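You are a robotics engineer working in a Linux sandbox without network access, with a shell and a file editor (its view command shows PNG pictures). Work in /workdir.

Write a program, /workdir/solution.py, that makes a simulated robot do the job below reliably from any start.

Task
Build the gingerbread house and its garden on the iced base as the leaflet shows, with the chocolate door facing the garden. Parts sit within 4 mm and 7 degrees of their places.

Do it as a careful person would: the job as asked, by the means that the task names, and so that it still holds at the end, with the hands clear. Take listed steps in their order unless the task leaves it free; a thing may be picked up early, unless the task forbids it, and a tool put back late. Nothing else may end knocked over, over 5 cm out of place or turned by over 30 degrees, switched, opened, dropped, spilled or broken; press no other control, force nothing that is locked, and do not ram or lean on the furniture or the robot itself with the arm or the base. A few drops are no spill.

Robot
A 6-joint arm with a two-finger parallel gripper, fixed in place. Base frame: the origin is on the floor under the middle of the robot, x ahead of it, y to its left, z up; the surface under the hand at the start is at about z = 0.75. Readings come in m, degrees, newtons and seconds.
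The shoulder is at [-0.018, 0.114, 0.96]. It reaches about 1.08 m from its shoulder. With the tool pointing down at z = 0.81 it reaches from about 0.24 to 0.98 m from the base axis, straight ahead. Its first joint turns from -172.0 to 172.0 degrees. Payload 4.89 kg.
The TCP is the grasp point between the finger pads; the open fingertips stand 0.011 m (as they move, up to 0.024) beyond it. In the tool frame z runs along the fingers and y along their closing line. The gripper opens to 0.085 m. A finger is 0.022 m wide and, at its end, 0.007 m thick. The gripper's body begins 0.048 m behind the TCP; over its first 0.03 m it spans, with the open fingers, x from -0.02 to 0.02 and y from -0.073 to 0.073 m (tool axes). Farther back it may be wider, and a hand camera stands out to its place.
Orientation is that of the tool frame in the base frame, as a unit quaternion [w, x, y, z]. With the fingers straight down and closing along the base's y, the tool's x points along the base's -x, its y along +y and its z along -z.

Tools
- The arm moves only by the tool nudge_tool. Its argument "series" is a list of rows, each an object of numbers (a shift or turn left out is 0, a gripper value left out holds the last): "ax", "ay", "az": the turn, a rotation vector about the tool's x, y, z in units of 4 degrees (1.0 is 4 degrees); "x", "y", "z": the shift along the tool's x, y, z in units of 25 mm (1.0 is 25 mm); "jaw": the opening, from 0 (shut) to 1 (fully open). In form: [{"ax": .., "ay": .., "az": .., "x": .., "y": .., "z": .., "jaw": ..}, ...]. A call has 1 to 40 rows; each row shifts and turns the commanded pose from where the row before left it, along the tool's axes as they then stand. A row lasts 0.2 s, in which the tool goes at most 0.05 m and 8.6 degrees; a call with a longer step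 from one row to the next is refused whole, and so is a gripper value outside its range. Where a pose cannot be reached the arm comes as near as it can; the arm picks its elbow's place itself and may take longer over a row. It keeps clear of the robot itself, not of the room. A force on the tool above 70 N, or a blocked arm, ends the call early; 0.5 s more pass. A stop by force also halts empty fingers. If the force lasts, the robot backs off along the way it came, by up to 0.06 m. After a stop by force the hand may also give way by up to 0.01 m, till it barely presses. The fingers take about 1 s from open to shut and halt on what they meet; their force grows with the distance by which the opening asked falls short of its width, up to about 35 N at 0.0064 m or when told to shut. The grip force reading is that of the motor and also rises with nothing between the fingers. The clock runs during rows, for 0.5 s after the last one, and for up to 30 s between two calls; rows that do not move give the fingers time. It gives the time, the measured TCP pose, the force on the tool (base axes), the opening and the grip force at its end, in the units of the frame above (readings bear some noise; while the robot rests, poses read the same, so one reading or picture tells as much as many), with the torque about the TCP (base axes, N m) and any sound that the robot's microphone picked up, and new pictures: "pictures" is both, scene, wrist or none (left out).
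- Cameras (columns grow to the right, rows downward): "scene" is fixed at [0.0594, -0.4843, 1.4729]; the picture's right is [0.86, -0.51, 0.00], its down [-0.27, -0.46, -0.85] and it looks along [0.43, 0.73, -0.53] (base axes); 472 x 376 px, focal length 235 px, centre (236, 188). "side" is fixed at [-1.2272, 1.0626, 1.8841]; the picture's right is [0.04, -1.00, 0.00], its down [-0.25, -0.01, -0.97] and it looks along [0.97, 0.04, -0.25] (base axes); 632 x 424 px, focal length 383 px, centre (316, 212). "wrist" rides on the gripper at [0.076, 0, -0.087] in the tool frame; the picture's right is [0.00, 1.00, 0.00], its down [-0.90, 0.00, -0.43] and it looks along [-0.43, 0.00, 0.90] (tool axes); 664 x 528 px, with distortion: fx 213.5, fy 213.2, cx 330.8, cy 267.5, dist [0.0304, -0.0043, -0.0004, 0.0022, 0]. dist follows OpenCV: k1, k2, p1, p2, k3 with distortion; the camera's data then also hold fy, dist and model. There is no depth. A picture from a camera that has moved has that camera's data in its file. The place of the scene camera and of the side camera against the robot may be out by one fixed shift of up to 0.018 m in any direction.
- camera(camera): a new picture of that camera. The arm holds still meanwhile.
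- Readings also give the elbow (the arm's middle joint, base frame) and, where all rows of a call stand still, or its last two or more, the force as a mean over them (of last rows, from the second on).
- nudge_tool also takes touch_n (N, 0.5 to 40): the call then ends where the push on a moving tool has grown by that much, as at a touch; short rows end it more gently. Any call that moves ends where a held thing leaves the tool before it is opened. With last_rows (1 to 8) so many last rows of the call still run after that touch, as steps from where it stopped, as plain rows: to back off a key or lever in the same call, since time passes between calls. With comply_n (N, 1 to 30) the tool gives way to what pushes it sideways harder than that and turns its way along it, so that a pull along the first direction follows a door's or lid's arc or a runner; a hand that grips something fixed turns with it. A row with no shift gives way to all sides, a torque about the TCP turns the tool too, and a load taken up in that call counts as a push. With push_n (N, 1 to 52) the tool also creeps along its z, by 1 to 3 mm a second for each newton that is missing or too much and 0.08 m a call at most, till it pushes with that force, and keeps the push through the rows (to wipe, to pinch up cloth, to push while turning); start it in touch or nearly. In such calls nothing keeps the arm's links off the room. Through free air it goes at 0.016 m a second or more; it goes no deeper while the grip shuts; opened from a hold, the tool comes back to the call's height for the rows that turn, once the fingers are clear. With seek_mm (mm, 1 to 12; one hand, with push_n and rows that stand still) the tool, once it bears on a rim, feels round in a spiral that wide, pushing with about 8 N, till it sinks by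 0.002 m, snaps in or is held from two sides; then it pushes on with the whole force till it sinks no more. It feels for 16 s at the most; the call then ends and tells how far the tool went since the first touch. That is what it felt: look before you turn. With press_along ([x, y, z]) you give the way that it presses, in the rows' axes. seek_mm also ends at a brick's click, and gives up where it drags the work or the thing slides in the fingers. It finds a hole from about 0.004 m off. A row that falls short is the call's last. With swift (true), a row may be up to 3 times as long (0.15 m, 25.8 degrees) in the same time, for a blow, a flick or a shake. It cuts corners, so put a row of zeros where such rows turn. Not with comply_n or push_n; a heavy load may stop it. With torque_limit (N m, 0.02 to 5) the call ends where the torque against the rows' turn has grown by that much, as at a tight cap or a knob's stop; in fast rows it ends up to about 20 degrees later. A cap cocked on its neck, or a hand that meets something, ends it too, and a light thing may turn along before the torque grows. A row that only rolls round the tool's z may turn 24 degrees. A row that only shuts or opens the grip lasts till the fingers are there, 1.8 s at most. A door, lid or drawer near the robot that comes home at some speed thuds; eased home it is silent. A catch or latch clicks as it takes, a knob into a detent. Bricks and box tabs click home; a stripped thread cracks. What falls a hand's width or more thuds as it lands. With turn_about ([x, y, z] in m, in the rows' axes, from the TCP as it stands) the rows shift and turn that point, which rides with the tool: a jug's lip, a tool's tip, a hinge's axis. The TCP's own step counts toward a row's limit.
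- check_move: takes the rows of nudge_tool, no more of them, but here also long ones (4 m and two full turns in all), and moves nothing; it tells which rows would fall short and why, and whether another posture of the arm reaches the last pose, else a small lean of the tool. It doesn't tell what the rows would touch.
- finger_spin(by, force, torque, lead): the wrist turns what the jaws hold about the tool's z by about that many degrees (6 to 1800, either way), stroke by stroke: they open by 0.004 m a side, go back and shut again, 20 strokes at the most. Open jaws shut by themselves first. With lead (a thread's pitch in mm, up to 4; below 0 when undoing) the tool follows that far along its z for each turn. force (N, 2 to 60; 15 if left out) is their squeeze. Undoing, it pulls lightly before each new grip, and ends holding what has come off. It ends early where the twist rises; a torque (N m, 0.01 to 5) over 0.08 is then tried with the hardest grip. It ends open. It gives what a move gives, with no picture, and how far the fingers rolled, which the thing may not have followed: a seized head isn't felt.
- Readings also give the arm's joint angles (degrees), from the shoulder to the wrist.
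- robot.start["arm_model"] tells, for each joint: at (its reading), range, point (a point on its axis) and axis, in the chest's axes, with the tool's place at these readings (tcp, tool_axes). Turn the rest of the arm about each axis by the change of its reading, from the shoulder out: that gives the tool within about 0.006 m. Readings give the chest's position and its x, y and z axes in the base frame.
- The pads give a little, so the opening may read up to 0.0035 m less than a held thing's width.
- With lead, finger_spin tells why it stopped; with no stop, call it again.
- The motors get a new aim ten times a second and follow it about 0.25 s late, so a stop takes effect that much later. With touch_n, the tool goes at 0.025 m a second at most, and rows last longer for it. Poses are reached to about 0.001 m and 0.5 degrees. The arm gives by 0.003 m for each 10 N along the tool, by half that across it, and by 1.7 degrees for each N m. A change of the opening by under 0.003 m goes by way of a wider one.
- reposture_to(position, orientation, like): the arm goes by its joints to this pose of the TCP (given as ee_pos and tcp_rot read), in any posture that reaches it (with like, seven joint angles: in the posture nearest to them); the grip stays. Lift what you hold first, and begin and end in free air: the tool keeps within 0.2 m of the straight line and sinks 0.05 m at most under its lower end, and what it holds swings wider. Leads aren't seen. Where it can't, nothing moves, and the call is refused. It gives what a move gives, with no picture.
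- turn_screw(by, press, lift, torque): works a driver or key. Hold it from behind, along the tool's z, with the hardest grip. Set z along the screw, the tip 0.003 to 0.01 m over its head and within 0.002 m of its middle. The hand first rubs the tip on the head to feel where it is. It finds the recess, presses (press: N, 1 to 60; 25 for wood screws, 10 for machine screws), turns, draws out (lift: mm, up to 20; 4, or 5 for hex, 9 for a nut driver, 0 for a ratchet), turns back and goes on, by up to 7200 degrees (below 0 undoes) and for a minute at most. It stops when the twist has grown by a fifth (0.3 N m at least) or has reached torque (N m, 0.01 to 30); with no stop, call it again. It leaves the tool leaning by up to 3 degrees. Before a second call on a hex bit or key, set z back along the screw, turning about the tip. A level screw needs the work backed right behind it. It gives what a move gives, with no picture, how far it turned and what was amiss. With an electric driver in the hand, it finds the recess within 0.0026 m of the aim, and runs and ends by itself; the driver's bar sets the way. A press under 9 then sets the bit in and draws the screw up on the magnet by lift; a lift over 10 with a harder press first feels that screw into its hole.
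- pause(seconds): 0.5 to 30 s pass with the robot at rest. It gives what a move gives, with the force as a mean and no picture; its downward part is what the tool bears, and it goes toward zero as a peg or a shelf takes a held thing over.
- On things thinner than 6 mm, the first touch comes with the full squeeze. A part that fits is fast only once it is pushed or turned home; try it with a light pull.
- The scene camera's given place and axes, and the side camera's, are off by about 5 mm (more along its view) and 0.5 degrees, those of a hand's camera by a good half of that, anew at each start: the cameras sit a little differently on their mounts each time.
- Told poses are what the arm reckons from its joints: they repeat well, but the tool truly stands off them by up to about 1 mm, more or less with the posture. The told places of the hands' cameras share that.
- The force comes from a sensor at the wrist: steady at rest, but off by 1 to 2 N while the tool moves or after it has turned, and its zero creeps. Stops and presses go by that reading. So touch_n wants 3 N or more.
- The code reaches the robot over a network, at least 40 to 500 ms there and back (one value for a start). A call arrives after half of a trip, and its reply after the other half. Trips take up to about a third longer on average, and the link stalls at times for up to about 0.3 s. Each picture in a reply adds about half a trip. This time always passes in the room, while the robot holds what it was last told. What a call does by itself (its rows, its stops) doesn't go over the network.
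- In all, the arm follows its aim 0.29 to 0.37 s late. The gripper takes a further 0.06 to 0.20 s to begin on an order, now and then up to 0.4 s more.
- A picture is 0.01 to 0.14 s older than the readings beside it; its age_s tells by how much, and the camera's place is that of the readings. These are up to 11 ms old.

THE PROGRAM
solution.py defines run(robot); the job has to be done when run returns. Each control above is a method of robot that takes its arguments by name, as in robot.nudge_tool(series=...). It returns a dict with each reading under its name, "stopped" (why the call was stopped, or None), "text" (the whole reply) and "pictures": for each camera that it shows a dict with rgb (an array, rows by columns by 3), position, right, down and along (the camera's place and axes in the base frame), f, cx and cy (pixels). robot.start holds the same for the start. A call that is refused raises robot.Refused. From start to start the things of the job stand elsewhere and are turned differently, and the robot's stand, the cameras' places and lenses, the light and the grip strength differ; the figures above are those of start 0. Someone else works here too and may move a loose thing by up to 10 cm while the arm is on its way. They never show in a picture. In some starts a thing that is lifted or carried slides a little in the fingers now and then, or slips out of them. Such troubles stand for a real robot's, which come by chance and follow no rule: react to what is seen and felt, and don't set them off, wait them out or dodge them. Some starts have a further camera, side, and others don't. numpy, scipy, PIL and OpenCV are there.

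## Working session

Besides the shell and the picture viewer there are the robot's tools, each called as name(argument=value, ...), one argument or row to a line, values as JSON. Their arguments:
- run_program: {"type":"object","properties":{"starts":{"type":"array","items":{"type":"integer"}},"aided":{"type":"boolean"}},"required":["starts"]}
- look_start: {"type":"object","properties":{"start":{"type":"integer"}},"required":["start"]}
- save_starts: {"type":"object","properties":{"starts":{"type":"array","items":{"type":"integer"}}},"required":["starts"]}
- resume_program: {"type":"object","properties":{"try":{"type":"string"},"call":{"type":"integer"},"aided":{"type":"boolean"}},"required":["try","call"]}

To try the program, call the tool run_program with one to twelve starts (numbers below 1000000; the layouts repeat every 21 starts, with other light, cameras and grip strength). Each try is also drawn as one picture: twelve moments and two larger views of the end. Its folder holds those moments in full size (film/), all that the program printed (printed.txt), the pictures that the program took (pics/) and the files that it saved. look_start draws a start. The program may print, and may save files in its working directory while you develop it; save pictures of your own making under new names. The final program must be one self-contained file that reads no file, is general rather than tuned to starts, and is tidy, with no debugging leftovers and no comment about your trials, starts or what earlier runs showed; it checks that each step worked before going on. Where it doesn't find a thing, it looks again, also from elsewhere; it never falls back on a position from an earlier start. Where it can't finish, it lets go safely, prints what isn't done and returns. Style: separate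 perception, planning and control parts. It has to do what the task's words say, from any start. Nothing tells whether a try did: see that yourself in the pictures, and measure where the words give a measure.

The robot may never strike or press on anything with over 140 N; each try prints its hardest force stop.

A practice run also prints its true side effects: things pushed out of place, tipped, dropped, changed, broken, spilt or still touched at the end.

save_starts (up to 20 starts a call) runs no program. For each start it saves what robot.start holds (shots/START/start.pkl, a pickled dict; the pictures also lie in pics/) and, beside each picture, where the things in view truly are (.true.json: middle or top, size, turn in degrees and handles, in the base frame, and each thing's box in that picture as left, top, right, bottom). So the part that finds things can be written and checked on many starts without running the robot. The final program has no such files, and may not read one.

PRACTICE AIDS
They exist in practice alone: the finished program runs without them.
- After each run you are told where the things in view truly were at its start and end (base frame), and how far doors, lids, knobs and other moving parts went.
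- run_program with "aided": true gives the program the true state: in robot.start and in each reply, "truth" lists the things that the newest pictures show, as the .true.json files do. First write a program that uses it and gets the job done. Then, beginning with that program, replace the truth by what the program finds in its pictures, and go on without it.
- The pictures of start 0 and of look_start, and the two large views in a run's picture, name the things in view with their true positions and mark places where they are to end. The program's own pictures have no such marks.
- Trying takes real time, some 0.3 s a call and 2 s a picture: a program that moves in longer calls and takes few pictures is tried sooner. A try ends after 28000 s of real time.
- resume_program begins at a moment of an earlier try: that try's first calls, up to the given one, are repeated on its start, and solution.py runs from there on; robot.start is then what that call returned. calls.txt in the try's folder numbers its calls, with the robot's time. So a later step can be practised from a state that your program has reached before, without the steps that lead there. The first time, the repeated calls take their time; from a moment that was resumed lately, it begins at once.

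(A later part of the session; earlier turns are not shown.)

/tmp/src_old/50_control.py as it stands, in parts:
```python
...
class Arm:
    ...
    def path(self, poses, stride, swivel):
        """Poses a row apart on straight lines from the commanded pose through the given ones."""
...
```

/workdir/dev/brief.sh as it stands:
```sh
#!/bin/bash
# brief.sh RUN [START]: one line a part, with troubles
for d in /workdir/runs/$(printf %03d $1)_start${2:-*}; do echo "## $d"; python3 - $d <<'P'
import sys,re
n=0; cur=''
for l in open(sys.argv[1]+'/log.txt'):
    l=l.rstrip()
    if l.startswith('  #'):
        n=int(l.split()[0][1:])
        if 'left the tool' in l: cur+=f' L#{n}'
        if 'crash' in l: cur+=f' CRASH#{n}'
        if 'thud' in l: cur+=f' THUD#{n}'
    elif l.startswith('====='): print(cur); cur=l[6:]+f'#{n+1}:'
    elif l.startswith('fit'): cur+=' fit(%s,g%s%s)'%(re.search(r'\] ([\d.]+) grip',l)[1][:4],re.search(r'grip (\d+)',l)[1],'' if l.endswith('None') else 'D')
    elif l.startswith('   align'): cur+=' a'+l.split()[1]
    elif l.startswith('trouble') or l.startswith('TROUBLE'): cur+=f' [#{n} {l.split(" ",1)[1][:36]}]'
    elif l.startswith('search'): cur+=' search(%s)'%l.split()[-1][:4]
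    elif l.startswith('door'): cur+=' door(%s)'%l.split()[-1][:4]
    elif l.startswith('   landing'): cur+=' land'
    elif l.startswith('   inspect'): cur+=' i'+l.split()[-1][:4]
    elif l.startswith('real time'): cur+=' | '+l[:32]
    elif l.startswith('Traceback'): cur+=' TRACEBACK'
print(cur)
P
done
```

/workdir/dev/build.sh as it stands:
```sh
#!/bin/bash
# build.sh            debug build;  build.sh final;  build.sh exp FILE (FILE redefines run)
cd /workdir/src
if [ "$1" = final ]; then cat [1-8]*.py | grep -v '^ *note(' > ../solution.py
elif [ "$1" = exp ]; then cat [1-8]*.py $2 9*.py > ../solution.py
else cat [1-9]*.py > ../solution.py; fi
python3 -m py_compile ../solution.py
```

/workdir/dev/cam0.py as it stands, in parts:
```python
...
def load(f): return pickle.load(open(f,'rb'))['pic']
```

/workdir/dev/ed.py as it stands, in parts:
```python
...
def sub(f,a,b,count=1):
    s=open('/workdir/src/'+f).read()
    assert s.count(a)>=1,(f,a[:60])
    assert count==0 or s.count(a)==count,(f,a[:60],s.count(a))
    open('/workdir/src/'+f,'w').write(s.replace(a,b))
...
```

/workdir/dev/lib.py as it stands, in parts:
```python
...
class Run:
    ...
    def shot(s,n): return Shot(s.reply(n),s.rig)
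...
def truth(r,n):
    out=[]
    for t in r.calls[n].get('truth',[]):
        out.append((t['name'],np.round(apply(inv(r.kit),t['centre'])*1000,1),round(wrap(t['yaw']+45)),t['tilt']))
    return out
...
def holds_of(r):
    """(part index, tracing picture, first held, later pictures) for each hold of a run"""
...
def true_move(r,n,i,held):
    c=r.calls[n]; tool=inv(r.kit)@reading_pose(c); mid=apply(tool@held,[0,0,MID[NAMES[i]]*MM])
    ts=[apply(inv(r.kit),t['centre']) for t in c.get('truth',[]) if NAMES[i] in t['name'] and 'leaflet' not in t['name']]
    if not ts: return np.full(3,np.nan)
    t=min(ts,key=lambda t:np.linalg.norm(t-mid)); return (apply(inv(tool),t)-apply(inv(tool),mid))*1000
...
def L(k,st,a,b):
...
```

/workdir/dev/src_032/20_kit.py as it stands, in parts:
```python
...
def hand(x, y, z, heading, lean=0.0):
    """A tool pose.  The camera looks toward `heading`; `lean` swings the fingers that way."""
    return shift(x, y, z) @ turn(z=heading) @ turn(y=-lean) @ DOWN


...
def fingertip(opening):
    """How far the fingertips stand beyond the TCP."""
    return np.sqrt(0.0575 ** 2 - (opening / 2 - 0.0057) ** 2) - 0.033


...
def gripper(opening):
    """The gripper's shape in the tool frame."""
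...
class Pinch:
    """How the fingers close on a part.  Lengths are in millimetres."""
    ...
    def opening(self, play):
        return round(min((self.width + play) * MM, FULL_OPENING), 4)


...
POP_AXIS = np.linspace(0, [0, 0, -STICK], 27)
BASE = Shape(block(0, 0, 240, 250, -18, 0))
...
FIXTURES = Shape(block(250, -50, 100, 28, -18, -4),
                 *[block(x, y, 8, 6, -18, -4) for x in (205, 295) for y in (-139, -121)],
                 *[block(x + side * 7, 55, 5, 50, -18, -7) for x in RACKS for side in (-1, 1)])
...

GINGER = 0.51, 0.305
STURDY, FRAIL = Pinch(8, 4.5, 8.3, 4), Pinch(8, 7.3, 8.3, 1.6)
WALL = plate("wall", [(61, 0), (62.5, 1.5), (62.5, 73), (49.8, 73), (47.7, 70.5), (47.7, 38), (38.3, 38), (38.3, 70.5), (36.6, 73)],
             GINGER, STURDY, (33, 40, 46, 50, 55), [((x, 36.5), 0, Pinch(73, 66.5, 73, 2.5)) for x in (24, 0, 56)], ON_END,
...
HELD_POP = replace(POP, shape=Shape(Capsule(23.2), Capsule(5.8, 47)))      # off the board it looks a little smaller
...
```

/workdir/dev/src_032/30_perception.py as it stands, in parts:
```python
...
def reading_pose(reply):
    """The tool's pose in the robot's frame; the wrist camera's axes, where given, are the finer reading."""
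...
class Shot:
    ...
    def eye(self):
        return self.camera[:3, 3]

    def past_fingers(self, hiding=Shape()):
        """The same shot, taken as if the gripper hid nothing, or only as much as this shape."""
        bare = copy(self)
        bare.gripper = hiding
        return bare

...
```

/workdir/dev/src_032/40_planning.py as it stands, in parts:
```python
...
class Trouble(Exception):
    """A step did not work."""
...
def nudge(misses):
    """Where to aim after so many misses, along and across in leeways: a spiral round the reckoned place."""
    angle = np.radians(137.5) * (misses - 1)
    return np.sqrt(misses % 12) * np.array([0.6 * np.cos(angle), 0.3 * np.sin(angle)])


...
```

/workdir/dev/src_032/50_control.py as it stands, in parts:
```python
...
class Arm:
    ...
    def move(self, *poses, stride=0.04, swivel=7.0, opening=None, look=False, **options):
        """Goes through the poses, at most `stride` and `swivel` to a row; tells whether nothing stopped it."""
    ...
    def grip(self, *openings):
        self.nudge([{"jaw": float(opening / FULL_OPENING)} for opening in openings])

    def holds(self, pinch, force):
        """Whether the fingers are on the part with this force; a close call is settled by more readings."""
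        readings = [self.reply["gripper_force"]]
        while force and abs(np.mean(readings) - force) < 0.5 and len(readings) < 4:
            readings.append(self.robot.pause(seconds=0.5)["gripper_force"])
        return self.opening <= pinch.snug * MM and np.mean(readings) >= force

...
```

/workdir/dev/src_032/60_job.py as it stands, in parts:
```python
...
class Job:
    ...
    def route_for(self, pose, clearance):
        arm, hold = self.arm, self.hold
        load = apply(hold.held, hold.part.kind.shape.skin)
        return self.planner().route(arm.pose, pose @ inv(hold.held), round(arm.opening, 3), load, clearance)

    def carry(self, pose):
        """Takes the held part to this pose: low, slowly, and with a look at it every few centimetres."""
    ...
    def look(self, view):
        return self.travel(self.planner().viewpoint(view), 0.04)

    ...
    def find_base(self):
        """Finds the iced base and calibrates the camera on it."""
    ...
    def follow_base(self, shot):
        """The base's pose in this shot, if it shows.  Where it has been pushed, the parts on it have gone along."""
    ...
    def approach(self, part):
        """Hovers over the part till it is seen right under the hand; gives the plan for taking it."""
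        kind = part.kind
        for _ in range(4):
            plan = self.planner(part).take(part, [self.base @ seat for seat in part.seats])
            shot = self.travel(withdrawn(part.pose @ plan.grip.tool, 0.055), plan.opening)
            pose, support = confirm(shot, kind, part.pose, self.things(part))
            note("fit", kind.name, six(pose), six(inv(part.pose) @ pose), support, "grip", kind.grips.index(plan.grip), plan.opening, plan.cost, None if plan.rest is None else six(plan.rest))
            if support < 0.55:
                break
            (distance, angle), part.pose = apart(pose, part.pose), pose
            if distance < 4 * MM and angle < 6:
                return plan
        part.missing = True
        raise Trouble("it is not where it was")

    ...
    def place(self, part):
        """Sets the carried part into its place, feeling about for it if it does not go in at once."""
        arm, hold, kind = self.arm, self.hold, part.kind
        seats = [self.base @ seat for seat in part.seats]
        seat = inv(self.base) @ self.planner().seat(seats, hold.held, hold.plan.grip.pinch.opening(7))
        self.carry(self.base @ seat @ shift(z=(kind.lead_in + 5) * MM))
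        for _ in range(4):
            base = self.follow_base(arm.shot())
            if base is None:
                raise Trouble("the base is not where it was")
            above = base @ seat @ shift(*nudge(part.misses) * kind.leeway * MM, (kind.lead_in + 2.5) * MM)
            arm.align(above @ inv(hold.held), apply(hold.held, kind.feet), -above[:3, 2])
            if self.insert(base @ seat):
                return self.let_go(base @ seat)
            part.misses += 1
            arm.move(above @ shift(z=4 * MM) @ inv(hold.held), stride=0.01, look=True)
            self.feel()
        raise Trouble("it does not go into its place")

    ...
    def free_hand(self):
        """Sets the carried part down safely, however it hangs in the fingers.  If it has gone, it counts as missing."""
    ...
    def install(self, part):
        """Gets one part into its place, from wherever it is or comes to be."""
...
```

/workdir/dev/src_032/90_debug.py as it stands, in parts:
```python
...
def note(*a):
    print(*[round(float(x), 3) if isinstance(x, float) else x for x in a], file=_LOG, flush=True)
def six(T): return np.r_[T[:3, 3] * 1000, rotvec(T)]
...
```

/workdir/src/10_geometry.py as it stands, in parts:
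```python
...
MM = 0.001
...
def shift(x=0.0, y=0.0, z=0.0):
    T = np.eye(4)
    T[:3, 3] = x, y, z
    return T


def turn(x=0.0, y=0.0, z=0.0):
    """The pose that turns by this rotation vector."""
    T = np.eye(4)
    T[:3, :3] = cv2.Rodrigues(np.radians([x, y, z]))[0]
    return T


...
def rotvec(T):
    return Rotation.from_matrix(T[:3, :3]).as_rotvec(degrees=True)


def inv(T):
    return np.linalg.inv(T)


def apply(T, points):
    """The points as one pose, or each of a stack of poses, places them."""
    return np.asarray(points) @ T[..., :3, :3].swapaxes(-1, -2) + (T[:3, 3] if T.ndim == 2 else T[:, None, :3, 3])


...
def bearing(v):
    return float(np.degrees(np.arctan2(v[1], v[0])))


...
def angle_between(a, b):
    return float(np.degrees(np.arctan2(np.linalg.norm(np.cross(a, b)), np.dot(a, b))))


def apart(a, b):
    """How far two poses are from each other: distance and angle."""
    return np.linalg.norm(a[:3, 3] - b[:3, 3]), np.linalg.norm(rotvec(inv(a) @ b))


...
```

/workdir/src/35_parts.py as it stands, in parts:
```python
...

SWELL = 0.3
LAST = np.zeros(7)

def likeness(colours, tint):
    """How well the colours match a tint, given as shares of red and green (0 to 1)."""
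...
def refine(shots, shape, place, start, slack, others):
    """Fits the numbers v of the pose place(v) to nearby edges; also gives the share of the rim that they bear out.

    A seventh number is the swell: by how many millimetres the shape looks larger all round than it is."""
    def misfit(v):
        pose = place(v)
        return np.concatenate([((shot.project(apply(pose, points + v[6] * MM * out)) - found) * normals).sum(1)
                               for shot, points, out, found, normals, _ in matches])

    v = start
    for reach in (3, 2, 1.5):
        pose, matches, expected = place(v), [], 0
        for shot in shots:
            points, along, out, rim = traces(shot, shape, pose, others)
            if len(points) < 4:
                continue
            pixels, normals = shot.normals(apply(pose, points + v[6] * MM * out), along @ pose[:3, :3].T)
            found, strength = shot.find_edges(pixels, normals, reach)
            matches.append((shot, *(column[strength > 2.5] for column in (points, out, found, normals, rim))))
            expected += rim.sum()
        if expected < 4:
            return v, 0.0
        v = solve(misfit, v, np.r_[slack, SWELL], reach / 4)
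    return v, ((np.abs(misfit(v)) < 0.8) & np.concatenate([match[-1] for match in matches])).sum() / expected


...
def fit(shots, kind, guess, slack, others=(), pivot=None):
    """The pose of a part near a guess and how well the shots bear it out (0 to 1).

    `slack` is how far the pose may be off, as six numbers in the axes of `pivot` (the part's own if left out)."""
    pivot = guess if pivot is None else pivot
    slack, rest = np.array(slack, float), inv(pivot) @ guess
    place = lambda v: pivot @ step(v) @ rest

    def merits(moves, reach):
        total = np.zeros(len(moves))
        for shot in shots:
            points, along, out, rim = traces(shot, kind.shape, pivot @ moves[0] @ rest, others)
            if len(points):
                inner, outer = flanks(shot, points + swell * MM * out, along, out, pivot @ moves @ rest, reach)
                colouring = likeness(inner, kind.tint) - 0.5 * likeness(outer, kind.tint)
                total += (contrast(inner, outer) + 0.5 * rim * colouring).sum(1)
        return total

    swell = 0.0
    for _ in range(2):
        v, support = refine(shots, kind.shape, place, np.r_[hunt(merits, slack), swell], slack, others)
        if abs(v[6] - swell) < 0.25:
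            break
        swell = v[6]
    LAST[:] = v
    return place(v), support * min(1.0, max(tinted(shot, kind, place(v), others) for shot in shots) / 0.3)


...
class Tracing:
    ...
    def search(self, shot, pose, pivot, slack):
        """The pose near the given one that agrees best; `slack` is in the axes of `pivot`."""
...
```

```bash
cd /workdir/dev && cat > /tmp/t.py <<'E'
from ed import *
sub('35_parts.py','''SWELL = 0.3
LAST = np.zeros(7)

''','')
sub('35_parts.py','np.r_[slack, SWELL]','np.r_[slack, 0.3]')
sub('35_parts.py','    LAST[:] = v\n','')
sub('20_kit.py','Pinch(8, 4.5, 8.3, 4)','Pinch(8, 5.4, 8.3, 4.5)')
sub('50_control.py','''        """Whether the fingers are on the part with this force; a close call is settled by more readings."""''','''        """Whether the fingers are on the part with this force, and not so hard as to dent it.  A close call is
        settled by more readings."""''')
sub('50_control.py','np.mean(readings) >= force','force <= np.mean(readings) < DENTING_FORCE')
sub('20_kit.py','''GINGER = 0.51, 0.305
''','''GINGER = 0.51, 0.305
DENTING_FORCE = 19.0
''')
E
python3 - < /tmp/t.py; cat > /tmp/t.py <<'E'
from lib import *
import lib; lib.note=lambda *a:0
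for k in (32,):
  for d in sorted(glob.glob('/workdir/runs/%03d_*'%k)):
    r=Run(d)
    for i,n0,held,ns in holds_of(r):
        if i not in (9,10) or len(ns)<2: continue
        g=np.mean([r.calls[x]['gripper_force'] for x in range(n0+1,ns[-1])]); out=[]
        start=max(m for m in r.pics if m<n0); g0=[r.calls[x]['gripper_force'] for x in range(n0-5,n0) if r.calls[x]['width']<0.024 and r.calls[x]['call']!='camera']
        for n in ns[:7]:
            c=r.calls[n]; tool=inv(r.kit)@reading_pose(c); ts=[t for t in truth(r,n) if 'pop' in t[0] and np.linalg.norm(t[1]-tool[:3,3]*1000)<50]
            if not ts: continue
            e=true_move(r,n,i,held); ax=held[:3,2]; perp=np.array([ax[2],0,-ax[0]])/np.hypot(ax[0],ax[2])
            out.append('%.1f/%.0f'%(e@perp,ts[0][3]-angle_between((tool@held)[:3,2],[0,0,1])))
        print(d[-3:],n0,'w%.1f g%.2f'%(r.calls[ns[0]]['width']*1000,g),'before',g0[-4:],'stick',np.round(-held[:3,2],2),*out)
E
python3 - < /tmp/t.py
```

```text
112 278 w22.0 g0.38 before [0.1, 0.1, 0.5, 0.8] stick [ 0.62 -0.37  0.69] -0.4/1 -0.4/0 -0.3/1 0.6/0 -0.5/1 0.3/0 0.5/0
112 311 w22.4 g0.45 before [0.7, 0.2, 0.8, 0.4] stick [-0.52  0.37  0.77] -3.1/-7 -3.2/-8 -3.4/-5 -3.2/-5 -3.6/-5
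112 329 w22.0 g0.91 before [0.8, 1.0, 15.3] stick [ 0.45 -0.55  0.70] -0.2/1 -0.4/1 -0.0/1 -0.1/1 0.0/0 -0.1/1 -0.0/1
114 272 w22.4 g0.30 before [0.7, 0.9, 0.3, 0.3] stick [-0.52 -0.37  0.77] -0.2/0 -0.3/-0 -0.2/0 0.1/0 0.2/-0
114 289 w22.1 g0.73 before [0.0, 1.7] stick [ 0.45 -0.55  0.70] -0.4/-0 0.1/-0 0.3/-0 -0.1/-0 -0.0/-0 -0.3/-0 -0.6/-0
114 317 w22.1 g0.35 before [0.6, 0.1, 0.4, 0.6] stick [ 0.52  0.37  0.77] -0.8/1 -0.6/2 -0.4/3 -0.8/2 -0.9/0 -1.0/-0 -0.2/-0
116 239 w22.4 g0.25 before [0.5, 0.8, 0.5, 0.3] stick [ 0.91 -0.37  0.19] 0.1/-1 -0.8/-1 -0.7/-0
116 256 w22.4 g0.22 before [0.8, 0.2, 0.7, 0.4] stick [ 0.56 -0.20  0.80] -0.9/0 -0.4/0 -0.3/1 -0.5/1 0.2/1 0.2/-0
116 271 w22.0 g0.90 before [1.3] stick [ 0.66 -0.20  0.72] -0.5/-0 -0.0/1 -0.2/2 -0.4/1 0.3/2 0.6/1 0.0/-1
118 429 w22.4 g0.54 before [0.2, 0.9, 1.1, 0.2] stick [ 0.56  0.20  0.80] 2.1/-7 1.4/-7 2.3/-7 2.2/-6 2.1/-6 1.6/6 1.7/6
118 464 w22.4 g0.44 before [0.4, 0.4, 0.6, 0.6] stick [ 0.66 -0.20  0.72] -0.8/1 -0.4/1 -0.4/1 -0.8/1 -0.8/2 -0.1/-0 -0.9/-1
118 484 w22.4 g0.37 before [1.0] stick [-0.82 -0.20 -0.53] 2.6/5 1.4/5 2.2/5 2.3/4 2.3/5
118 509 w21.9 g0.48 before [0.0, 0.0, 0.3, 0.9] stick [ 0.52  0.37  0.77] -1.1/1 -0.5/1 -1.0/1 -1.0/1 -1.0/0 -1.3/1 -0.2/0
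119 336 w21.9 g0.42 before [0.6, 0.2, 0.3, 0.4] stick [ 0.62 -0.37  0.69] 1.7/-6 2.4/-7 3.2/-7 3.5/-5 3.0/7 2.1/8 2.5/8
119 369 w21.6 g0.50 before [0.2, 0.4, 0.2, 1.1] stick [ 0.66 -0.20  0.72] 0.5/0 0.0/1 0.4/2 0.4/2 0.5/-4 0.7/-4 0.6/-2
119 397 w21.6 g0.58 before [0.7, 0.5, 0.3, 0.9] stick [ 0.67 -0.20  0.72] 1.1/-0 1.4/2 1.1/3 1.0/3 1.2/-4 1.2/-4 1.9/-2
119 431 w21.9 g0.52 before [0.9] stick [ 0.52 -0.37  0.77] -0.3/1 -0.8/1 -0.8/1 -0.3/1 -0.3/1 -0.3/1 0.1/1
119 471 w21.9 g0.38 before [0.3, 0.0, 0.7, 0.6] stick [ 0.52 -0.37  0.77] -0.4/1 -0.5/1 -1.1/-0 -0.6/-1 -0.8/-1 0.0/-0 -0.6/-0
119 508 w21.9 g0.46 before [0.4, 0.1, 0.4, 0.8] stick [ 0.52 -0.37  0.77] -1.0/1 -0.7/0 -0.3/1 -0.7/0 -1.0/0 -0.5/0 0.1/1
119 538 w22.5 g0.33 before [0.5, 0.4, 0.0, 0.6] stick [ 0.52  0.37  0.77] -0.1/0 -0.8/1 -0.5/0 -0.4/1 -0.2/-0 -0.1/-0 -0.0/-0
120 253 w22.3 g0.40 before [0.5, 0.3, 0.2, 0.6] stick [ 0.52  0.37  0.77] -0.1/1 0.3/2 0.1/2 -0.3/2 -0.4/2 -0.5/2 -0.8/-2
120 278 w22.3 g0.37 before [0.1, 0.2, 0.5, 0.7] stick [-0.79 -0.37 -0.50] -0.6/1 -0.6/2 -1.0/2 -0.7/1
120 301 w22.0 g0.61 before [0.4, 0.6, 0.0, 1.0] stick [ 0.52 -0.37  0.77] 0.2/0 -0.2/1 -0.8/1 -0.1/2 0.0/0 -0.7/0 -0.5/-1
```

```bash
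cd /workdir/dev && cat > /tmp/t.py <<'E'
from lib import *
import lib; lib.note=lambda *a:0
L(32,112,322,331)
O=[(BASE,np.eye(4)),(FIXTURES,np.eye(4))]
for k in (32,):
  for d in sorted(glob.glob('/workdir/runs/%03d_*'%k)):
    r=Run(d)
    for i,n0,held,ns in holds_of(r):
        if i not in (9,10) or len(ns)<2: continue
        out=[]; ax=held[:3,2]; perp=np.array([ax[2],0,-ax[0]])/np.hypot(ax[0],ax[2])
        for n in [n0]+ns[:5]:
            sh=r.shot(n).past_fingers(gripper(0.026)); pivot=sh.tool@shift(*held[:3,3])@turn(y=bearing(ax[[2,0]]))
            pose,s=fit([sh],HELD_POP,sh.tool@held,(0.2,0.2,1,2,7,0.01),O,pivot); a=rotvec(inv(pivot)@pose@inv(sh.tool@held)@pivot)[1]
            out.append('%.0f(%.0f)'%(a,-np.degrees(true_move(r,n,i,held)@perp/19)))
        print(d[-3:],n0,np.round(-ax,1),*out)
E
python3 - < /tmp/t.py
```

```text
 #322 n22 [ 0.2 -19.2 190.0] h90 l10 F[-1.9, -8.3, 5.4] w0.0404 g0.1 
 #323 n24 [ 247.8 -130.4 63.8] h-169 l44 F[-4.0, -11.5, 11.0] w0.0352 g0.1 
fit cake pop [ 255.64 -127.65 -6.05 29.89 -74.92 36.26] [-0.09 1.22 0.44 -1.47 0.00 -0.29] 1.0 grip 
 #324 n3 [ 246.8 -129.3 56.4] h-171 l44 F[-4.5, -11.2, 10.9] w0.0352 g0.0 
 #325 n12 [ 247.2 -129.3 9.5] h-171 l44 F[0.2, 0.1, 0.1] w0.0352 g0.1 T4 
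 #326 n1 [ 247.1 -129.3 9.7] h-171 l44 F[0.1, 0.0, 0.8] w0.0224 g0.8 STOP 1: the held thing left the tool; the commanded 
 #327 n2 [ 247.1 -129.3 9.7] h-171 l44 F[0.2, 0.0, 0.9] w0.0228 g1.0 
 #328 n2 [ 247.0 -129.2 9.8] h-171 l44 F[0.5, 0.4, 1.2] w0.02 g15.3 
 #329 c [ 247.0 -129.2 9.8] h-171 l44 F[0.5, 0.4, 1.2] w0.02 g15.3 taken 
 #330 n5 [ 246.9 -129.3 9.9] h-171 l44 F[0.0, 0.2, 0.3] w0.022 g0.8 STOP 1: the held thing left the tool; the commanded  TRUE [0.9, -1.2, 1.0] t80 y-48
 follow 0.43 [-0.08 -0.52 -0.83 -0.98 0.17 -0.03] 0.84
 follow 0.84 [-0.51 -0.05 -0.18 -0.00 0.01 0.00] 0.89
 #331 n11 [ 200.1 -118.9 32.2] h169 l35 F[0.8, 0.9, -0.7] w0.022 g0.8 T5 TRUE [0.0, -0.8, -0.8] t80 y-62
 follow 0.9 [ 0.01 0.02 0.03 -0.01 -0.03 0.02] 0.91
 follow 0.9 [ 0.16 0.03 0.07 0.00 -0.01 0.00] 0.91
112 278 [ 0.60 -0.40  0.70] 1(0) 2(1) 2(1) 2(1) 1(-2) -3(1)
112 311 [-0.50  0.40  0.80] -1(-0) 12(9) 2(10) 2(10) -0(10) -2(11)
112 329 [ 0.50 -0.50  0.70] -1(0) 0(1) 0(1) 0(0) 1(0) 0(-0)
114 272 [-0.50 -0.40  0.80] 5(-0) 5(1) 9(1) -2(1) 6(-0) 5(-0)
114 289 [ 0.50 -0.50  0.70] -0(1) -1(1) 0(-0) 1(-1) 0(0) -15(0)
114 317 [ 0.50  0.40  0.80] 2(3) 2(2) -5(2) 2(1) 0(2) 2(3)
116 239 [ 0.90 -0.40  0.20] -2(1) -1(-0) -2(2) -1(2)
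116 256 [ 0.60 -0.20  0.80] 0(1) -5(3) 2(1) -3(1) -6(2) -1(-1)
116 271 [ 0.70 -0.20  0.70] 2(1) 2(1) 2(0) 2(1) 2(1) 1(-1)
118 429 [ 0.60  0.20  0.80] 3(1) -7(-6) -5(-4) -6(-7) -5(-7) -1(-6)
118 464 [ 0.70 -0.20  0.70] 0(0) 1(3) 1(1) 1(1) 3(2) -5(2)
118 484 [-0.80 -0.20 -0.50] -6(-7) -8(-8) -6(-4) -2(-7) 2(-7) -9(-7)
118 509 [ 0.50  0.40  0.80] 2(1) 2(3) 2(1) 2(3) 2(3) 3(3)
119 336 [ 0.60 -0.40  0.70] 1(1) -5(-5) -7(-7) -7(-10) -1(-10) -7(-9)
119 369 [ 0.70 -0.20  0.70] 1(1) 0(-2) 1(-0) 1(-1) -8(-1) 0(-1)
119 397 [ 0.70 -0.20  0.70] 1(0) 0(-3) 0(-4) -9(-3) 1(-3) -12(-4)
119 431 [ 0.50 -0.40  0.80] 2(1) 1(1) 1(2) 2(3) 1(1) -3(1)
119 471 [ 0.50 -0.40  0.80] 3(1) 1(1) 1(1) 2(3) -1(2) -2(2)
119 508 [ 0.50 -0.40  0.80] 2(1) 1(3) 1(2) 2(1) 3(2) -5(3)
119 538 [ 0.50  0.40  0.80] 1(1) 1(0) 1(2) 2(2) -2(1) 1(1)
120 253 [ 0.50  0.40  0.80] 1(-0) -1(0) -5(-1) -11(-0) 2(1) 3(1)
120 278 [-0.80 -0.40 -0.50] 1(0) 0(2) 4(2) -1(3) 2(2)
120 301 [ 0.50 -0.40  0.80] 0(-1) 1(-1) 1(1) 2(2) 1(0) 4(-0)
```

```bash
cd /workdir/dev && cat > /tmp/t.py <<'E'
from lib import *
import collections
C=collections.defaultdict(list)
for d in sorted(glob.glob('/workdir/runs/0[23]*')):
    if not os.path.exists(d+'/calls.pkl') or int(d.split('/')[-1][:3])<22: continue
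    cs=pickle.load(open(d+'/calls.pkl','rb'))
    for a,c,b in zip(cs,cs[1:],cs[2:]):
        s=c['args'].get('series')
        if not s or any(set(x)!={'jaw'} for x in s): continue
        ask=round(s[-1]['jaw']*85,1); frm=s[-2]['jaw']*85 if len(s)>1 else a['width']*1000
        if ask>=frm: continue
        C[ask].append((c['gripper_force'],c['width']*1000,frm,len(s),d[-12:],c['n'],c['time']-a['time']))
for ask,v in sorted(C.items()):
    if len(v)<8: continue
    g=np.array([x[0] for x in v]); print(ask,len(v),'retries',sum(x[3]>1 for x in v),np.percentile(g,[5,25,50,75,95]),[ '%.0fN w%.1f from %.1f r%d %s#%d dt%.1f'%x for x in v if x[0]>max(8,2.5*np.median(g))][:8])
E
python3 - < /tmp/t.py
```

```text
4.5 170 retries 23 [  7.30   9.40  16.55  21.40  24.34] []
7.3 280 retries 203 [ 0.00  0.10  0.40  1.60  4.41] ['22N w8.1 from 14.3 r2 032_start120#360 dt1.8']
8.0 221 retries 221 [ 17.50  18.10  18.40  18.90  19.60] []
8.2 13 retries 13 [ 16.70  17.30  18.00  18.30  18.70] []
8.6 13 retries 13 [ 14.12  14.60  15.00  15.30  16.08] []
9.0 13 retries 0 [ 13.20  13.50  13.80  14.20  14.40] []
10.1 15 retries 0 [  3.57   4.35   5.00   8.15  10.60] ['15N w11.9 from 24.4 r1 030_start113#173 dt1.6']
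19.0 40 retries 0 [  2.00   6.80   8.05   8.90  10.12] []
20.7 80 retries 80 [ 0.00  0.10  0.20  0.60  1.10] []
21.5 12 retries 10 [ 0.10  0.10  0.55  1.38  1.65] []
21.8 99 retries 33 [ 0.09  0.30  0.70  1.10  2.31] ['15N w20.5 from 34.8 r1 030_start115#250 dt1.5', '25N w19.6 from 29.5 r2 030_start117#348 dt1.7', '16N w20.1 from 34.7 r1 031_start114#49 dt1.2', '15N w20.0 from 28.8 r2 032_start112#328 dt1.8']
21.9 10 retries 10 [ 0.00  0.10  0.15  0.47  0.88] []
22.3 12 retries 0 [ 0.00  0.00  0.40  0.72  0.84] []
35.2 9 retries 0 [ 0.00  0.00  0.00  0.10  0.20] []
68.5 79 retries 79 [ 3.59  4.30  4.90  5.30  6.31] []
68.9 10 retries 10 [ 2.70  3.00  3.75  4.17  5.30] []
69.3 13 retries 13 [ 2.50  3.00  3.50  4.00  4.38] []
69.7 21 retries 21 [ 1.20  2.00  2.60  3.30  4.20] []
70.1 24 retries 24 [ 0.12  0.98  1.95  2.45  3.51] []
70.5 34 retries 0 [ 0.20  0.62  1.20  2.68  4.63] ['14N w69.2 from 85.2 r1 024_start100#87 dt1.1']
```

```bash
cd /workdir/dev && cat > /tmp/t.py <<'E'
from lib import *
rows=[]
for d in sorted(glob.glob('/workdir/runs/0[23]*')):
    if not os.path.exists(d+'/calls.pkl') or int(d.split('/')[-1][:3])<25: continue
    cs=pickle.load(open(d+'/calls.pkl','rb'))
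    for k,c in enumerate(cs):
        s=c['args'].get('series')
        if not s or any(set(x)!={'jaw'} for x in s) or round(s[-1]['jaw']*85,1)!=21.8: continue
        tool=inv(c['kit'])@reading_pose(c); ps=[p for p in c['parts'][9:11] if p is not None]
        if not ps: continue
        h=inv(tool)@min(ps,key=lambda p:apart(p,tool)[0]); x,y,z=apply(h,POP_AXIS[6:]).T/MM
        t=fingertip(0.023)/MM
        gap=np.sqrt(np.maximum(np.abs(x)-11,0)**2+np.maximum(z-t,0)**2+np.maximum(11.2-np.abs(y),0)**2).min()-3
        rows.append((c['gripper_force'],gap,abs(h[1,2]),h[0,3]*1000,t-h[2,3]*1000,c['width']*1000,d[-12:],c['n'],bool(c['stopped'])))
rows.sort(key=lambda r:-r[0])
for r in rows[:12]: print('g%.1f gap %.1f skew %.2f x %.1f depth %.1f w%.1f %s #%d %s'%r)
print(len(rows),np.percentile([r[1] for r in rows],[0,10,25,50,75]),np.percentile([r[2] for r in rows],[10,25,50,75,90]))
for k,st,n in ((30,115,250),(30,117,348),(31,114,49),(32,120,360)): L(k,st,n-1,n+2)
E
python3 - < /tmp/t.py
```

```text
g25.0 gap 1.6 skew 0.69 x -6.5 depth 8.6 w19.6 030_start117 #348 False
g16.4 gap 8.1 skew 0.01 x -4.0 depth 7.6 w20.1 031_start114 #49 False
g15.3 gap 1.5 skew 0.55 x -4.7 depth 6.7 w20.0 032_start112 #328 False
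g14.7 gap 8.2 skew 0.00 x -3.5 depth 7.9 w20.5 030_start115 #250 False
g2.4 gap 7.8 skew 0.00 x -3.7 depth 8.2 w20.9 030_start113 #274 False
g2.3 gap 7.8 skew 0.00 x -3.6 depth 8.0 w20.8 028_start109 #55 False
g2.3 gap 8.3 skew 0.01 x -1.0 depth 8.7 w20.9 029_start108 #246 False
g2.2 gap 3.7 skew 0.40 x -4.6 depth 7.0 w22.8 030_start112 #297 True
g1.9 gap 1.1 skew 0.70 x -5.7 depth 8.0 w22.4 030_start115 #294 False
g1.8 gap 3.7 skew 0.40 x -4.5 depth 7.0 w22.8 030_start112 #296 True
g1.8 gap 1.7 skew 0.69 x -6.6 depth 8.8 w22.9 030_start117 #347 False
g1.7 gap 0.9 skew 0.55 x -3.0 depth 7.3 w22.1 032_start114 #288 False
99 [ 0.91  1.62  3.59  5.28  7.96] [ 0.00  0.00  0.21  0.37  0.55]
 #249 n12 [171.4 -80.7 9.1] h-172 l36 F[-0.1, 0.0, -0.3] w0.0348 g0.0 T4 
 #250 n1 [171.4 -80.7 9.2] h-172 l36 F[0.6, 0.3, 0.0] w0.0205 g14.7 
 #251 c [171.4 -80.7 9.2] h-172 l36 F[0.6, 0.3, 0.0] w0.0205 g14.7 taken 
 #252 n5 [171.5 -80.8 9.1] h-172 l36 F[-0.3, 0.3, 0.2] w0.022 g0.0 STOP 1: the held thing left the tool; the commanded p TRUE [-0.2, -1.0, 0.5] t79 y-83
 #347 n1 [ 59.7 -209.8 2.0] h83 l7 F[0.0, -0.7, 0.4] w0.0229 g1.8 
 #348 n2 [ 59.6 -209.8 2.1] h83 l7 F[-0.8, -0.5, 0.6] w0.0196 g25.0 
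 #349 c [ 59.6 -209.8 2.1] h83 l7 F[-0.8, -0.5, 0.6] w0.0196 g25.0 taken 
 #350 n5 [ 59.7 -209.9 2.3] h83 l7 F[-0.2, -0.6, 0.1] w0.0218 g0.2 STOP 1: the held thing left the tool; the commanded p TRUE [0.1, -0.0, -0.1] t89 y-53
 #48 n12 [ 135.0 -185.1 8.3] h-70 l44 F[0.8, -0.1, 0.6] w0.0347 g0.2 T4 
 #49 n1 [ 135.1 -185.0 8.6] h-71 l44 F[0.1, 0.0, 0.4] w0.0201 g16.4 
 #50 p [ 135.2 -185.1 8.6] h-71 l44 F[0.8, 0.1, -0.2] w0.0221 g1.0 seconds=0.5 
 #51 p [ 135.2 -185.1 8.6] h-71 l44 F[0.5, 0.3, 0.0] w0.0221 g0.2 seconds=0.5 
 #359 n1 [ 319.8 55.2 23.2] h90 l0 F[0.2, -0.2, -0.1] w0.0081 g1.0 
 #360 n2 [ 319.7 54.9 23.3] h90 l0 F[1.2, -1.2, -0.3] w0.0081 g21.7 
 #361 c [ 319.7 54.9 23.3] h90 l0 F[1.2, -1.2, -0.3] w0.0081 g21.7 taken 
 #362 n5 [ 319.0 54.9 37.4] h90 l0 F[-0.5, 0.6, -0.9] w0.0081 g21.4 TRUE [0.9, -0.1, 0.8] t0 y-90
```

```bash
cd /workdir/dev && cat > /tmp/t.py <<'E'
from ed import *
sub('60_job.py','''        for _ in range(4):
            base = self.follow_base(arm.shot())''','''        for count in range(4):
            base = self.follow_base(arm.shot())''')
sub('60_job.py','nudge(part.misses) * kind.leeway','nudge(count and part.misses) * kind.leeway')
E
python3 - < /tmp/t.py; cat > /tmp/t.py <<'E'
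from lib import *
L(32,119,39,52); print(); L(32,119,66,71); print(); L(32,119,136,141); print(); L(32,119,153,158); print(); L(32,119,413,424)
E
python3 - < /tmp/t.py
```

```text
 #39 c [-225.0 54.9 61.5] h90 l0 F[-0.2, -0.1, 0.3] w0.0075 g15.6 taken 
 #40 n5 [-225.3 56.2 75.2] h90 l0 F[0.2, -0.2, -1.1] w0.0075 g15.2 TRUE [1.0, 0.3, -0.3] t0 y-90
 #41 n8 [-190.9 52.8 78.0] h90 l0 F[-0.3, 0.2, -0.3] w0.0072 g6.7 T5 TRUE [1.8, 2.0, 15.5] t4 y-90
 follow 0.07 [ 0.04 -0.03 17.33 -0.00 -0.00 -0.00] 0.68
 follow 0.68 [ 4.63 0.00 8.19 -0.00 5.22 0.00] 0.65
trouble: it has slipped in the fingers
 landing [-150.00 54.00 -18.00 0.00 0.00 89.89]
 #42 n12 [-150.1 54.1 85.8] h90 l0 F[0.0, 0.1, -0.2] w0.0072 g6.6 T8 
 #43 n3 [-150.1 54.1 85.8] h90 l0 F[-0.1, 0.2, -0.7] w0.0072 g6.8 T5 
 #44 n18 [-150.1 54.2 77.9] h90 l0 F[0.2, -0.2, -0.3] w0.0075 g7.7 T3 STOP 7: the force on the tool changed by as much a 
 #45 n14 [-150.1 54.3 77.8] h90 l0 F[-0.3, 0.3, 0.2] w0.0075 g7.2 T5 STOP 3: the force on the tool changed by as much as 
 #46 n1 [-149.9 54.3 77.8] h90 l0 F[0.0, 0.2, 0.3] w0.0108 g0.1 
 #47 n1 [-150.0 54.4 77.8] h90 l0 F[0.0, 0.0, 0.5] w0.0147 g0.0 
 #48 n7 [-149.8 54.3 132.7] h90 l0 F[0.0, 0.2, -0.7] w0.0147 g0.1 
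 #49 n9 [ -0.6 -20.0 190.6] h90 l10 F[-0.6, 0.9, -0.4] w0.0399 g0.2 
 #50 n9 [-149.5 53.8 93.8] h90 l0 F[0.2, 0.3, -0.1] w0.0201 g0.1 
fit wall [-154.07 53.93 -18.00 0.00 -0.00 89.90] [-0.07 4.07 -0.00 0.00 -0.00 0.02] 0.799 grip 0 0.0
 #51 n5 [-154.0 53.5 94.9] h90 l0 F[0.0, -0.2, 0.0] w0.0201 g0.1 
fit wall [-154.12 54.13 -18.00 0.00 0.00 89.92] [ 0.19 0.04 -0.00 -0.00 0.00 0.01] 0.951 grip 0 0.02
 #52 n3 [-154.3 55.2 87.6] h90 l0 F[-0.4, 0.2, 0.0] w0.0201 g0.0 

 #66 n4 [-42.6 40.8 61.0] h90 l0 F[0.2, -0.1, -0.8] w0.0075 g7.3 
 #67 n4 [-43.4 40.0 60.5] h90 l0 F[0.4, -0.2, -0.9] w0.0075 g6.7 
 #68 n7 [-43.2 40.2 53.5] h90 l0 F[1.2, 1.1, 1.0] w0.0075 g6.9 T5 TRUE [1.1, -0.0, -1.0] t1 y-90
 follow 0.46 [-0.01 0.00 0.19 0.00 0.00 -0.00] 0.46
 follow 0.46 [-0.29 0.00 -0.12 -0.00 1.18 0.00] 0.86
 seated [-0.43 -0.02 7.39 -0.21 1.04 0.27] [-0.44 0.27 6.28 -0.42 -0.31 8.50] True
 #69 n7 [-43.7 40.2 48.7] h90 l0 F[1.8, 0.1, 4.1] w0.0075 g6.9 T5 TRUE [-0.3, -0.5, -1.7] t4 y-90
 follow 0.28 [ 0.01 -0.00 -0.90 -0.00 0.00 0.00] 0.45
 follow 0.28 [-1.74 -0.00 -1.37 -0.00 2.74 0.00] 0.9
 seated [-0.98 0.58 4.04 -0.04 3.92 0.27] [-1.13 0.87 -0.13 -0.84 0.29 8.20] True
 #70 n4 [-42.6 37.1 60.8] h90 l4 F[0.3, -0.2, -1.2] w0.0075 g7.1 TRUE [0.6, 0.4, -1.1] t0 y-90
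trouble: it has slipped in the fingers
 landing [-62.00 38.00 0.00 0.00 0.00 90.24]
 #71 n11 [-61.8 37.7 82.3] h90 l0 F[0.0, -0.2, -0.2] w0.0075 g6.7 T8 

 #136 n1 [-325.5 55.3 65.5] h90 l0 F[-0.1, 0.4, 0.5] w0.0075 g7.3 
 #137 c [-325.5 55.3 65.5] h90 l0 F[-0.1, 0.4, 0.5] w0.0075 g7.3 taken 
 #138 n5 [-324.6 56.1 78.9] h90 l0 F[-0.6, 0.0, -1.0] w0.0075 g7.3 TRUE [0.1, -0.0, 12.4] t0 y-90
 follow 0.12 [ 0.03 0.01 12.91 -0.00 0.00 0.00] 0.98
trouble: it has slipped in the fingers
 #139 n3 [-325.5 55.3 79.6] h90 l0 F[0.2, 0.0, -0.7] w0.0075 g7.4 T5 
 #140 n10 [-325.2 55.0 78.5] h90 l0 F[0.0, 0.0, 0.4] w0.0075 g7.3 T3 STOP 2: the force on the tool changed by as much as 
 #141 n10 [-325.5 55.3 77.4] h90 l0 F[0.2, 0.2, -0.4] w0.0075 g7.8 T5 STOP 4: the force on the tool changed by as much a 

 #153 n6 [-277.9 27.3 81.3] h77 l0 F[-0.2, 0.4, -0.4] w0.0075 g16.1 T5 TRUE [0.2, -0.1, -0.3] t0 y-103
 #154 n6 [-251.1 26.6 81.9] h69 l0 F[0.1, 0.7, -1.0] w0.0075 g16.6 T5 TRUE [0.6, 0.2, -0.7] t0 y-111
 #155 n6 [-223.8 33.4 81.8] h62 l0 F[-0.2, 0.8, -0.6] w0.0075 g16.5 T5 TRUE [-0.5, 0.3, 0.2] t0 y-118
 follow 0.67 [-0.00 0.00 0.06 -0.00 0.00 -0.00] 0.66
 follow 0.67 [-0.02 0.00 0.10 0.00 0.03 -0.00] 0.66
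 #156 n5 [-202.9 44.6 81.7] h56 l0 F[0.2, 0.2, -0.5] w0.0075 g15.9 T5 TRUE [0.2, 0.3, 0.1] t0 y-124
 #157 n6 [-176.5 60.1 89.4] h49 l0 F[-0.7, 0.6, -0.9] w0.0075 g7.9 T5 TRUE [34.9, 0.1, 12.8] t9 y-131
 follow 0.05 [ 0.00 -0.01 2.61 0.00 0.00 -0.00] 0.13
 follow 0.05 [ 3.52 -0.00 -2.15 0.00 3.81 -0.00] 0.21
trouble: it has slipped in the fingers
 landing [-150.00 62.00 -18.00 0.00 0.00 90.00]
 #158 n16 [-150.3 61.9 90.2] h90 l0 F[1.1, -2.8, -0.1] w0.0075 g8.4 T8 

 #413 n3 [-37.2 -68.7 56.7] h81 l45 F[0.2, -0.3, -0.9] w0.0216 g0.8 TRUE [-1.3, -0.2, 1.6] t1 y169
 follow 0.81 [ 0.03 0.01 -0.01 0.01 -0.09 0.03] 0.81
 follow 0.81 [ 0.03 0.02 -0.01 0.00 -0.09 0.03] 0.81
trouble: it has slipped in the fingers
 landing [ 128.19 -133.09 -6.05 -10.34 -78.52 -12.54]
 #414 n38 [ 122.6 -130.2 35.1] h153 l36 F[-1.0, -2.9, -0.9] w0.0216 g0.0 T8 
 #415 n3 [ 122.7 -130.1 35.1] h153 l36 F[0.0, -0.1, -0.2] w0.0216 g0.9 T5 
 #416 n16 [ 121.6 -129.8 9.4] h153 l36 F[0.2, 0.3, 0.4] w0.0216 g0.5 T3 
 #417 n1 [ 121.6 -129.8 9.4] h153 l36 F[0.3, 0.0, 0.1] w0.0255 g0.1 
 #418 n1 [ 121.5 -129.7 8.1] h153 l36 F[0.1, 0.4, 0.0] w0.0309 g0.1 
 #419 n7 [ 121.4 -130.0 62.5] h153 l36 F[0.1, 0.5, -0.6] w0.0303 g0.1 
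 #420 n17 [ 0.9 -20.2 190.1] h90 l10 F[-0.5, 3.9, 0.2] w0.0405 g0.1 
 #421 n17 [ 122.5 -128.9 64.4] h143 l36 F[-0.2, 1.0, -0.2] w0.0357 g0.0 
fit cake pop [ 127.71 -132.62 -6.05 -40.08 -71.58 -48.63] [ -0.11 0.34 0.57 -42.70 -0.00 -8.30] 0.0 
trouble: it is not where it was
 #422 n17 [ -0.4 -19.8 190.9] h90 l10 F[-0.4, 4.2, 0.0] w0.0405 g0.0 
 #423 n9 [ 128.7 -113.0 139.4] h90 l0 F[-0.1, 3.7, 0.6] w0.0405 g0.0 
 #424 n6 [ 86.7 -135.3 90.1] h90 l10 F[0.0, 4.3, 0.4] w0.0405 g0.0 
```

```bash
cd /workdir/dev && cat drop.sh exp_drop.py && ./brief.sh 28 && ./brief.sh 29
```

```text
#!/bin/bash
sed "s/__ONLY__/$1/; s/__DROP__/$2/" /workdir/dev/exp_drop.py > /tmp/exp.py; /workdir/dev/build.sh exp /tmp/exp.py

_ONLY, _DROP = __ONLY__, __DROP__
def run(robot):
    job = Job(robot); arm = job.arm
    rng = np.random.default_rng(int(np.asarray(robot.start['pictures']['wrist']['rgb'], np.int64).sum()))
    todo = set(_DROP); carry = job.carry
    def faulty(pose):
        hold = job.hold
        if job.parts.index(hold.part) in todo:
            todo.discard(job.parts.index(hold.part))
            route = job.planner().route(arm.pose, pose @ inv(hold.held), round(arm.opening, 3), apply(hold.held, hold.part.kind.shape.skin), 12 * MM)
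            k = int(rng.integers(2, len(route) * 2 // 3))
            arm.move(*route[:k], stride=0.025)
            arm.grip(hold.plan.grip.pinch.opening(3.2)); arm.move(shift(z=0.05) @ route[k + 2], stride=0.01)
            note("DROPPED at", k, "of", len(route)); arm.lost = True; raise Trouble("dropped")
        return carry(pose)
    job.carry = faulty
    job.find_base()
    for part in job.parts:
        if part.missing: job.search(part)
    for i in _ONLY:
        part = job.parts[i]; note("=====", part.kind.name)
        try: job.install(part)
        except (Trouble, Hopeless) as e:
            note("FAILED", e); print("failed", i, e)
            if job.hold: job.free_hand()
            if i < 6: break
    job.look(hand(0, -0.1, 0.17, 90, 10))
## /workdir/runs/028_start107
 search(0.96) search(0.93)
tree#12: fit(0.73,g0) a1 i0.82
cake pop#37: fit(0.94,g15D) [#41 the fingers did not get hold of it] fit(0.93,g38D) [#47 the fingers did not get hold of it] fit(0.95,g15D) [#53 the fingers did not get hold of it] fit(0.89,g38D) [#59 the fingers did not get hold of it] fit(0.89,g15D) fit(0.96,g54D) fit(0.86,g7) a0 i0.89
cake pop#96: fit(0.96,g60) L#99 a0 i0.60
fence#110: fit(0.83,g60D) fit(0.94,g0) a6 i0.82
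fence#156: fit(0.90,g0) a4 i0.78 | real time 622.862 cpu 44.622 3.1
## /workdir/runs/028_start109
 search(0.90) search(0.90)
tree#13: fit(0.66,g0) a4 i0.83
cake pop#39: fit(0.86,g27D) fit(0.93,g7) a2 i0.89
cake pop#71: fit(0.88,g31D) fit(0.86,g7) a1 i0.97
fence#99: fit(0.92,g60D) fit(0.83,g0) a3 i0.77
fence#153: fit(0.82,g0) a4 i0.71 | real time 542.607 cpu 44.238 3.1
## /workdir/runs/028_start111
 search(0.94) search(0.93)
tree#12: fit(0.74,g0) a8 a4 i0.78
cake pop#50: fit(0.97,g12) a1 i0.95
cake pop#66: fit(0.84,g7) a10 i0.87
fence#91: fit(0.79,g60D) fit(0.92,g0) a9 i0.85
fence#144: fit(0.86,g0) a10 i0.84 | real time 537.388 cpu 31.462 3.1
## /workdir/runs/029_start106
 search(0.90) search(0.92)
wall#12: fit(0.93,g0) a2 [#29 it has slipped in the fingers] land fit(0.95,g0) a1 i0.97
wall#49: fit(0.95,g8) a0 i0.92
gable#65: door(1.02) fit(0.97,g1) a3 i0.88
gable#93: fit(0.96,g0) a0 i0.94
roof panel#118: fit(0.87,g2) a0 i0.95
roof panel#135: fit(0.99,g2) a1 i0.91
candy stick#151: fit(0.72,g1) a0 i0.82
tree#166: fit(0.69,g0) a2 a6 a3 i0.43 i0.61 search(0.74) fit(0.82,g1D) fit(0.83,g0) a1 i0.86
tree#272: fit(0.71,g0) a10 i0.76
cake pop#305: fit(0.93,g30D) fit(0.92,g10) a2 i0.60
cake pop#343: fit(0.91,g7) L#346 a0 i0.91
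fence#358: fit(0.93,g0) a10 i0.72
fence#401: fit(0.85,g0) a0 i0.66 | real time 1592.576 cpu 88.649 3.
## /workdir/runs/029_start108
 search(0.97) search(0.94)
wall#13: fit(0.88,g0) a2 i0.93
wall#32: fit(0.94,g8) a0 i0.95
gable#48: door(0.97) fit(0.97,g1) a0 i0.96
gable#73: fit(0.97,g0) a5 i0.92
roof panel#103: fit(0.97,g2) a4 i0.96
roof panel#124: fit(1.0,g2) a0 i0.95
candy stick#139: fit(0.83,g1) a4 i0.88
tree#158: fit(0.78,g0) a0 i0.85
tree#182: fit(0.78,g0) a0 a1 i0.82
cake pop#210: fit(0.97,g7D) fit(0.93,g4) a0 i0.95
cake pop#243: fit(0.96,g48) a1 i0.83
fence#259: fit(0.95,g0) a0 i0.81
fence#284: fit(0.86,g0) a6 i0.91 | real time 1275.55 cpu 65.455 3.1
## /workdir/runs/029_start110
 search(0.94) search(0.91)
wall#14: fit(0.95,g0) a4 i0.89
wall#35: fit(0.95,g8) a0 i0.86
gable#51: door(1.04) fit(0.92,g1) a0 i0.94
gable#76: fit(0.97,g0) a6 i0.98
roof panel#107: fit(0.95,g2) a7 i0.98
roof panel#131: fit(1.0,g2) a2 i0.98
candy stick#148: fit(0.81,g1) a6 i0.92
tree#169: fit(0.77,g0) a0 i0.84
tree#192: fit(0.72,g0) a4 i0.86
cake pop#222: fit(0.92,g4) a0 i1.0
cake pop#238: fit(0.96,g7) L#241 a0 i0.77
fence#254: fit(0.92,g0) a3 a5 i0.80
fence#293: fit(0.89,g0) a4 i0.80 | real time 1217.345 cpu 67.61 3.1
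```

```bash
cd /workdir/dev && cat > exp_drop.py <<'E'

_ONLY, _DROP = __ONLY__, __DROP__
def run(robot):
    job = Job(robot); arm = job.arm
    rng = np.random.default_rng(int(np.asarray(robot.start['pictures']['wrist']['rgb'], np.int64).sum()))
    todo = {int(rng.choice(g)) for g in _DROP}; carry = job.carry
    def faulty(pose):
        hold = job.hold
        if job.parts.index(hold.part) in todo and hold.plan.rest is None:
            todo.discard(job.parts.index(hold.part))
            route = job.route_for(pose, 4.5 * MM)
            k = int(rng.integers(len(route) * 45 // 100, len(route) - 2))
            arm.move(*route[:k], stride=0.02)
            note("DROPPED at", k, "of", len(route), six(arm.pose @ hold.held))
            arm.move(*route[k:k + 2], stride=0.004, opening=hold.plan.grip.pinch.opening(3.2), look=True)
            arm.lost = True; raise Trouble("dropped")
        return carry(pose)
    job.carry = faulty
    job.find_base()
    for part in job.parts:
        if part.missing: job.search(part)
    for i in _ONLY:
        part = job.parts[i]; note("=====", part.kind.name)
        try: job.install(part)
        except (Trouble, Hopeless) as e:
            note("FAILED", e); print("failed", i, e)
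            if job.hold: job.free_hand()
            if i < 6: break
    job.look(hand(0, -0.1, 0.17, 90, 10))
E
./drop.sh "[0,1,2,3,4,5,6]" "[[2,3],[4,5],[6]]"
```

```text
(no output)
```

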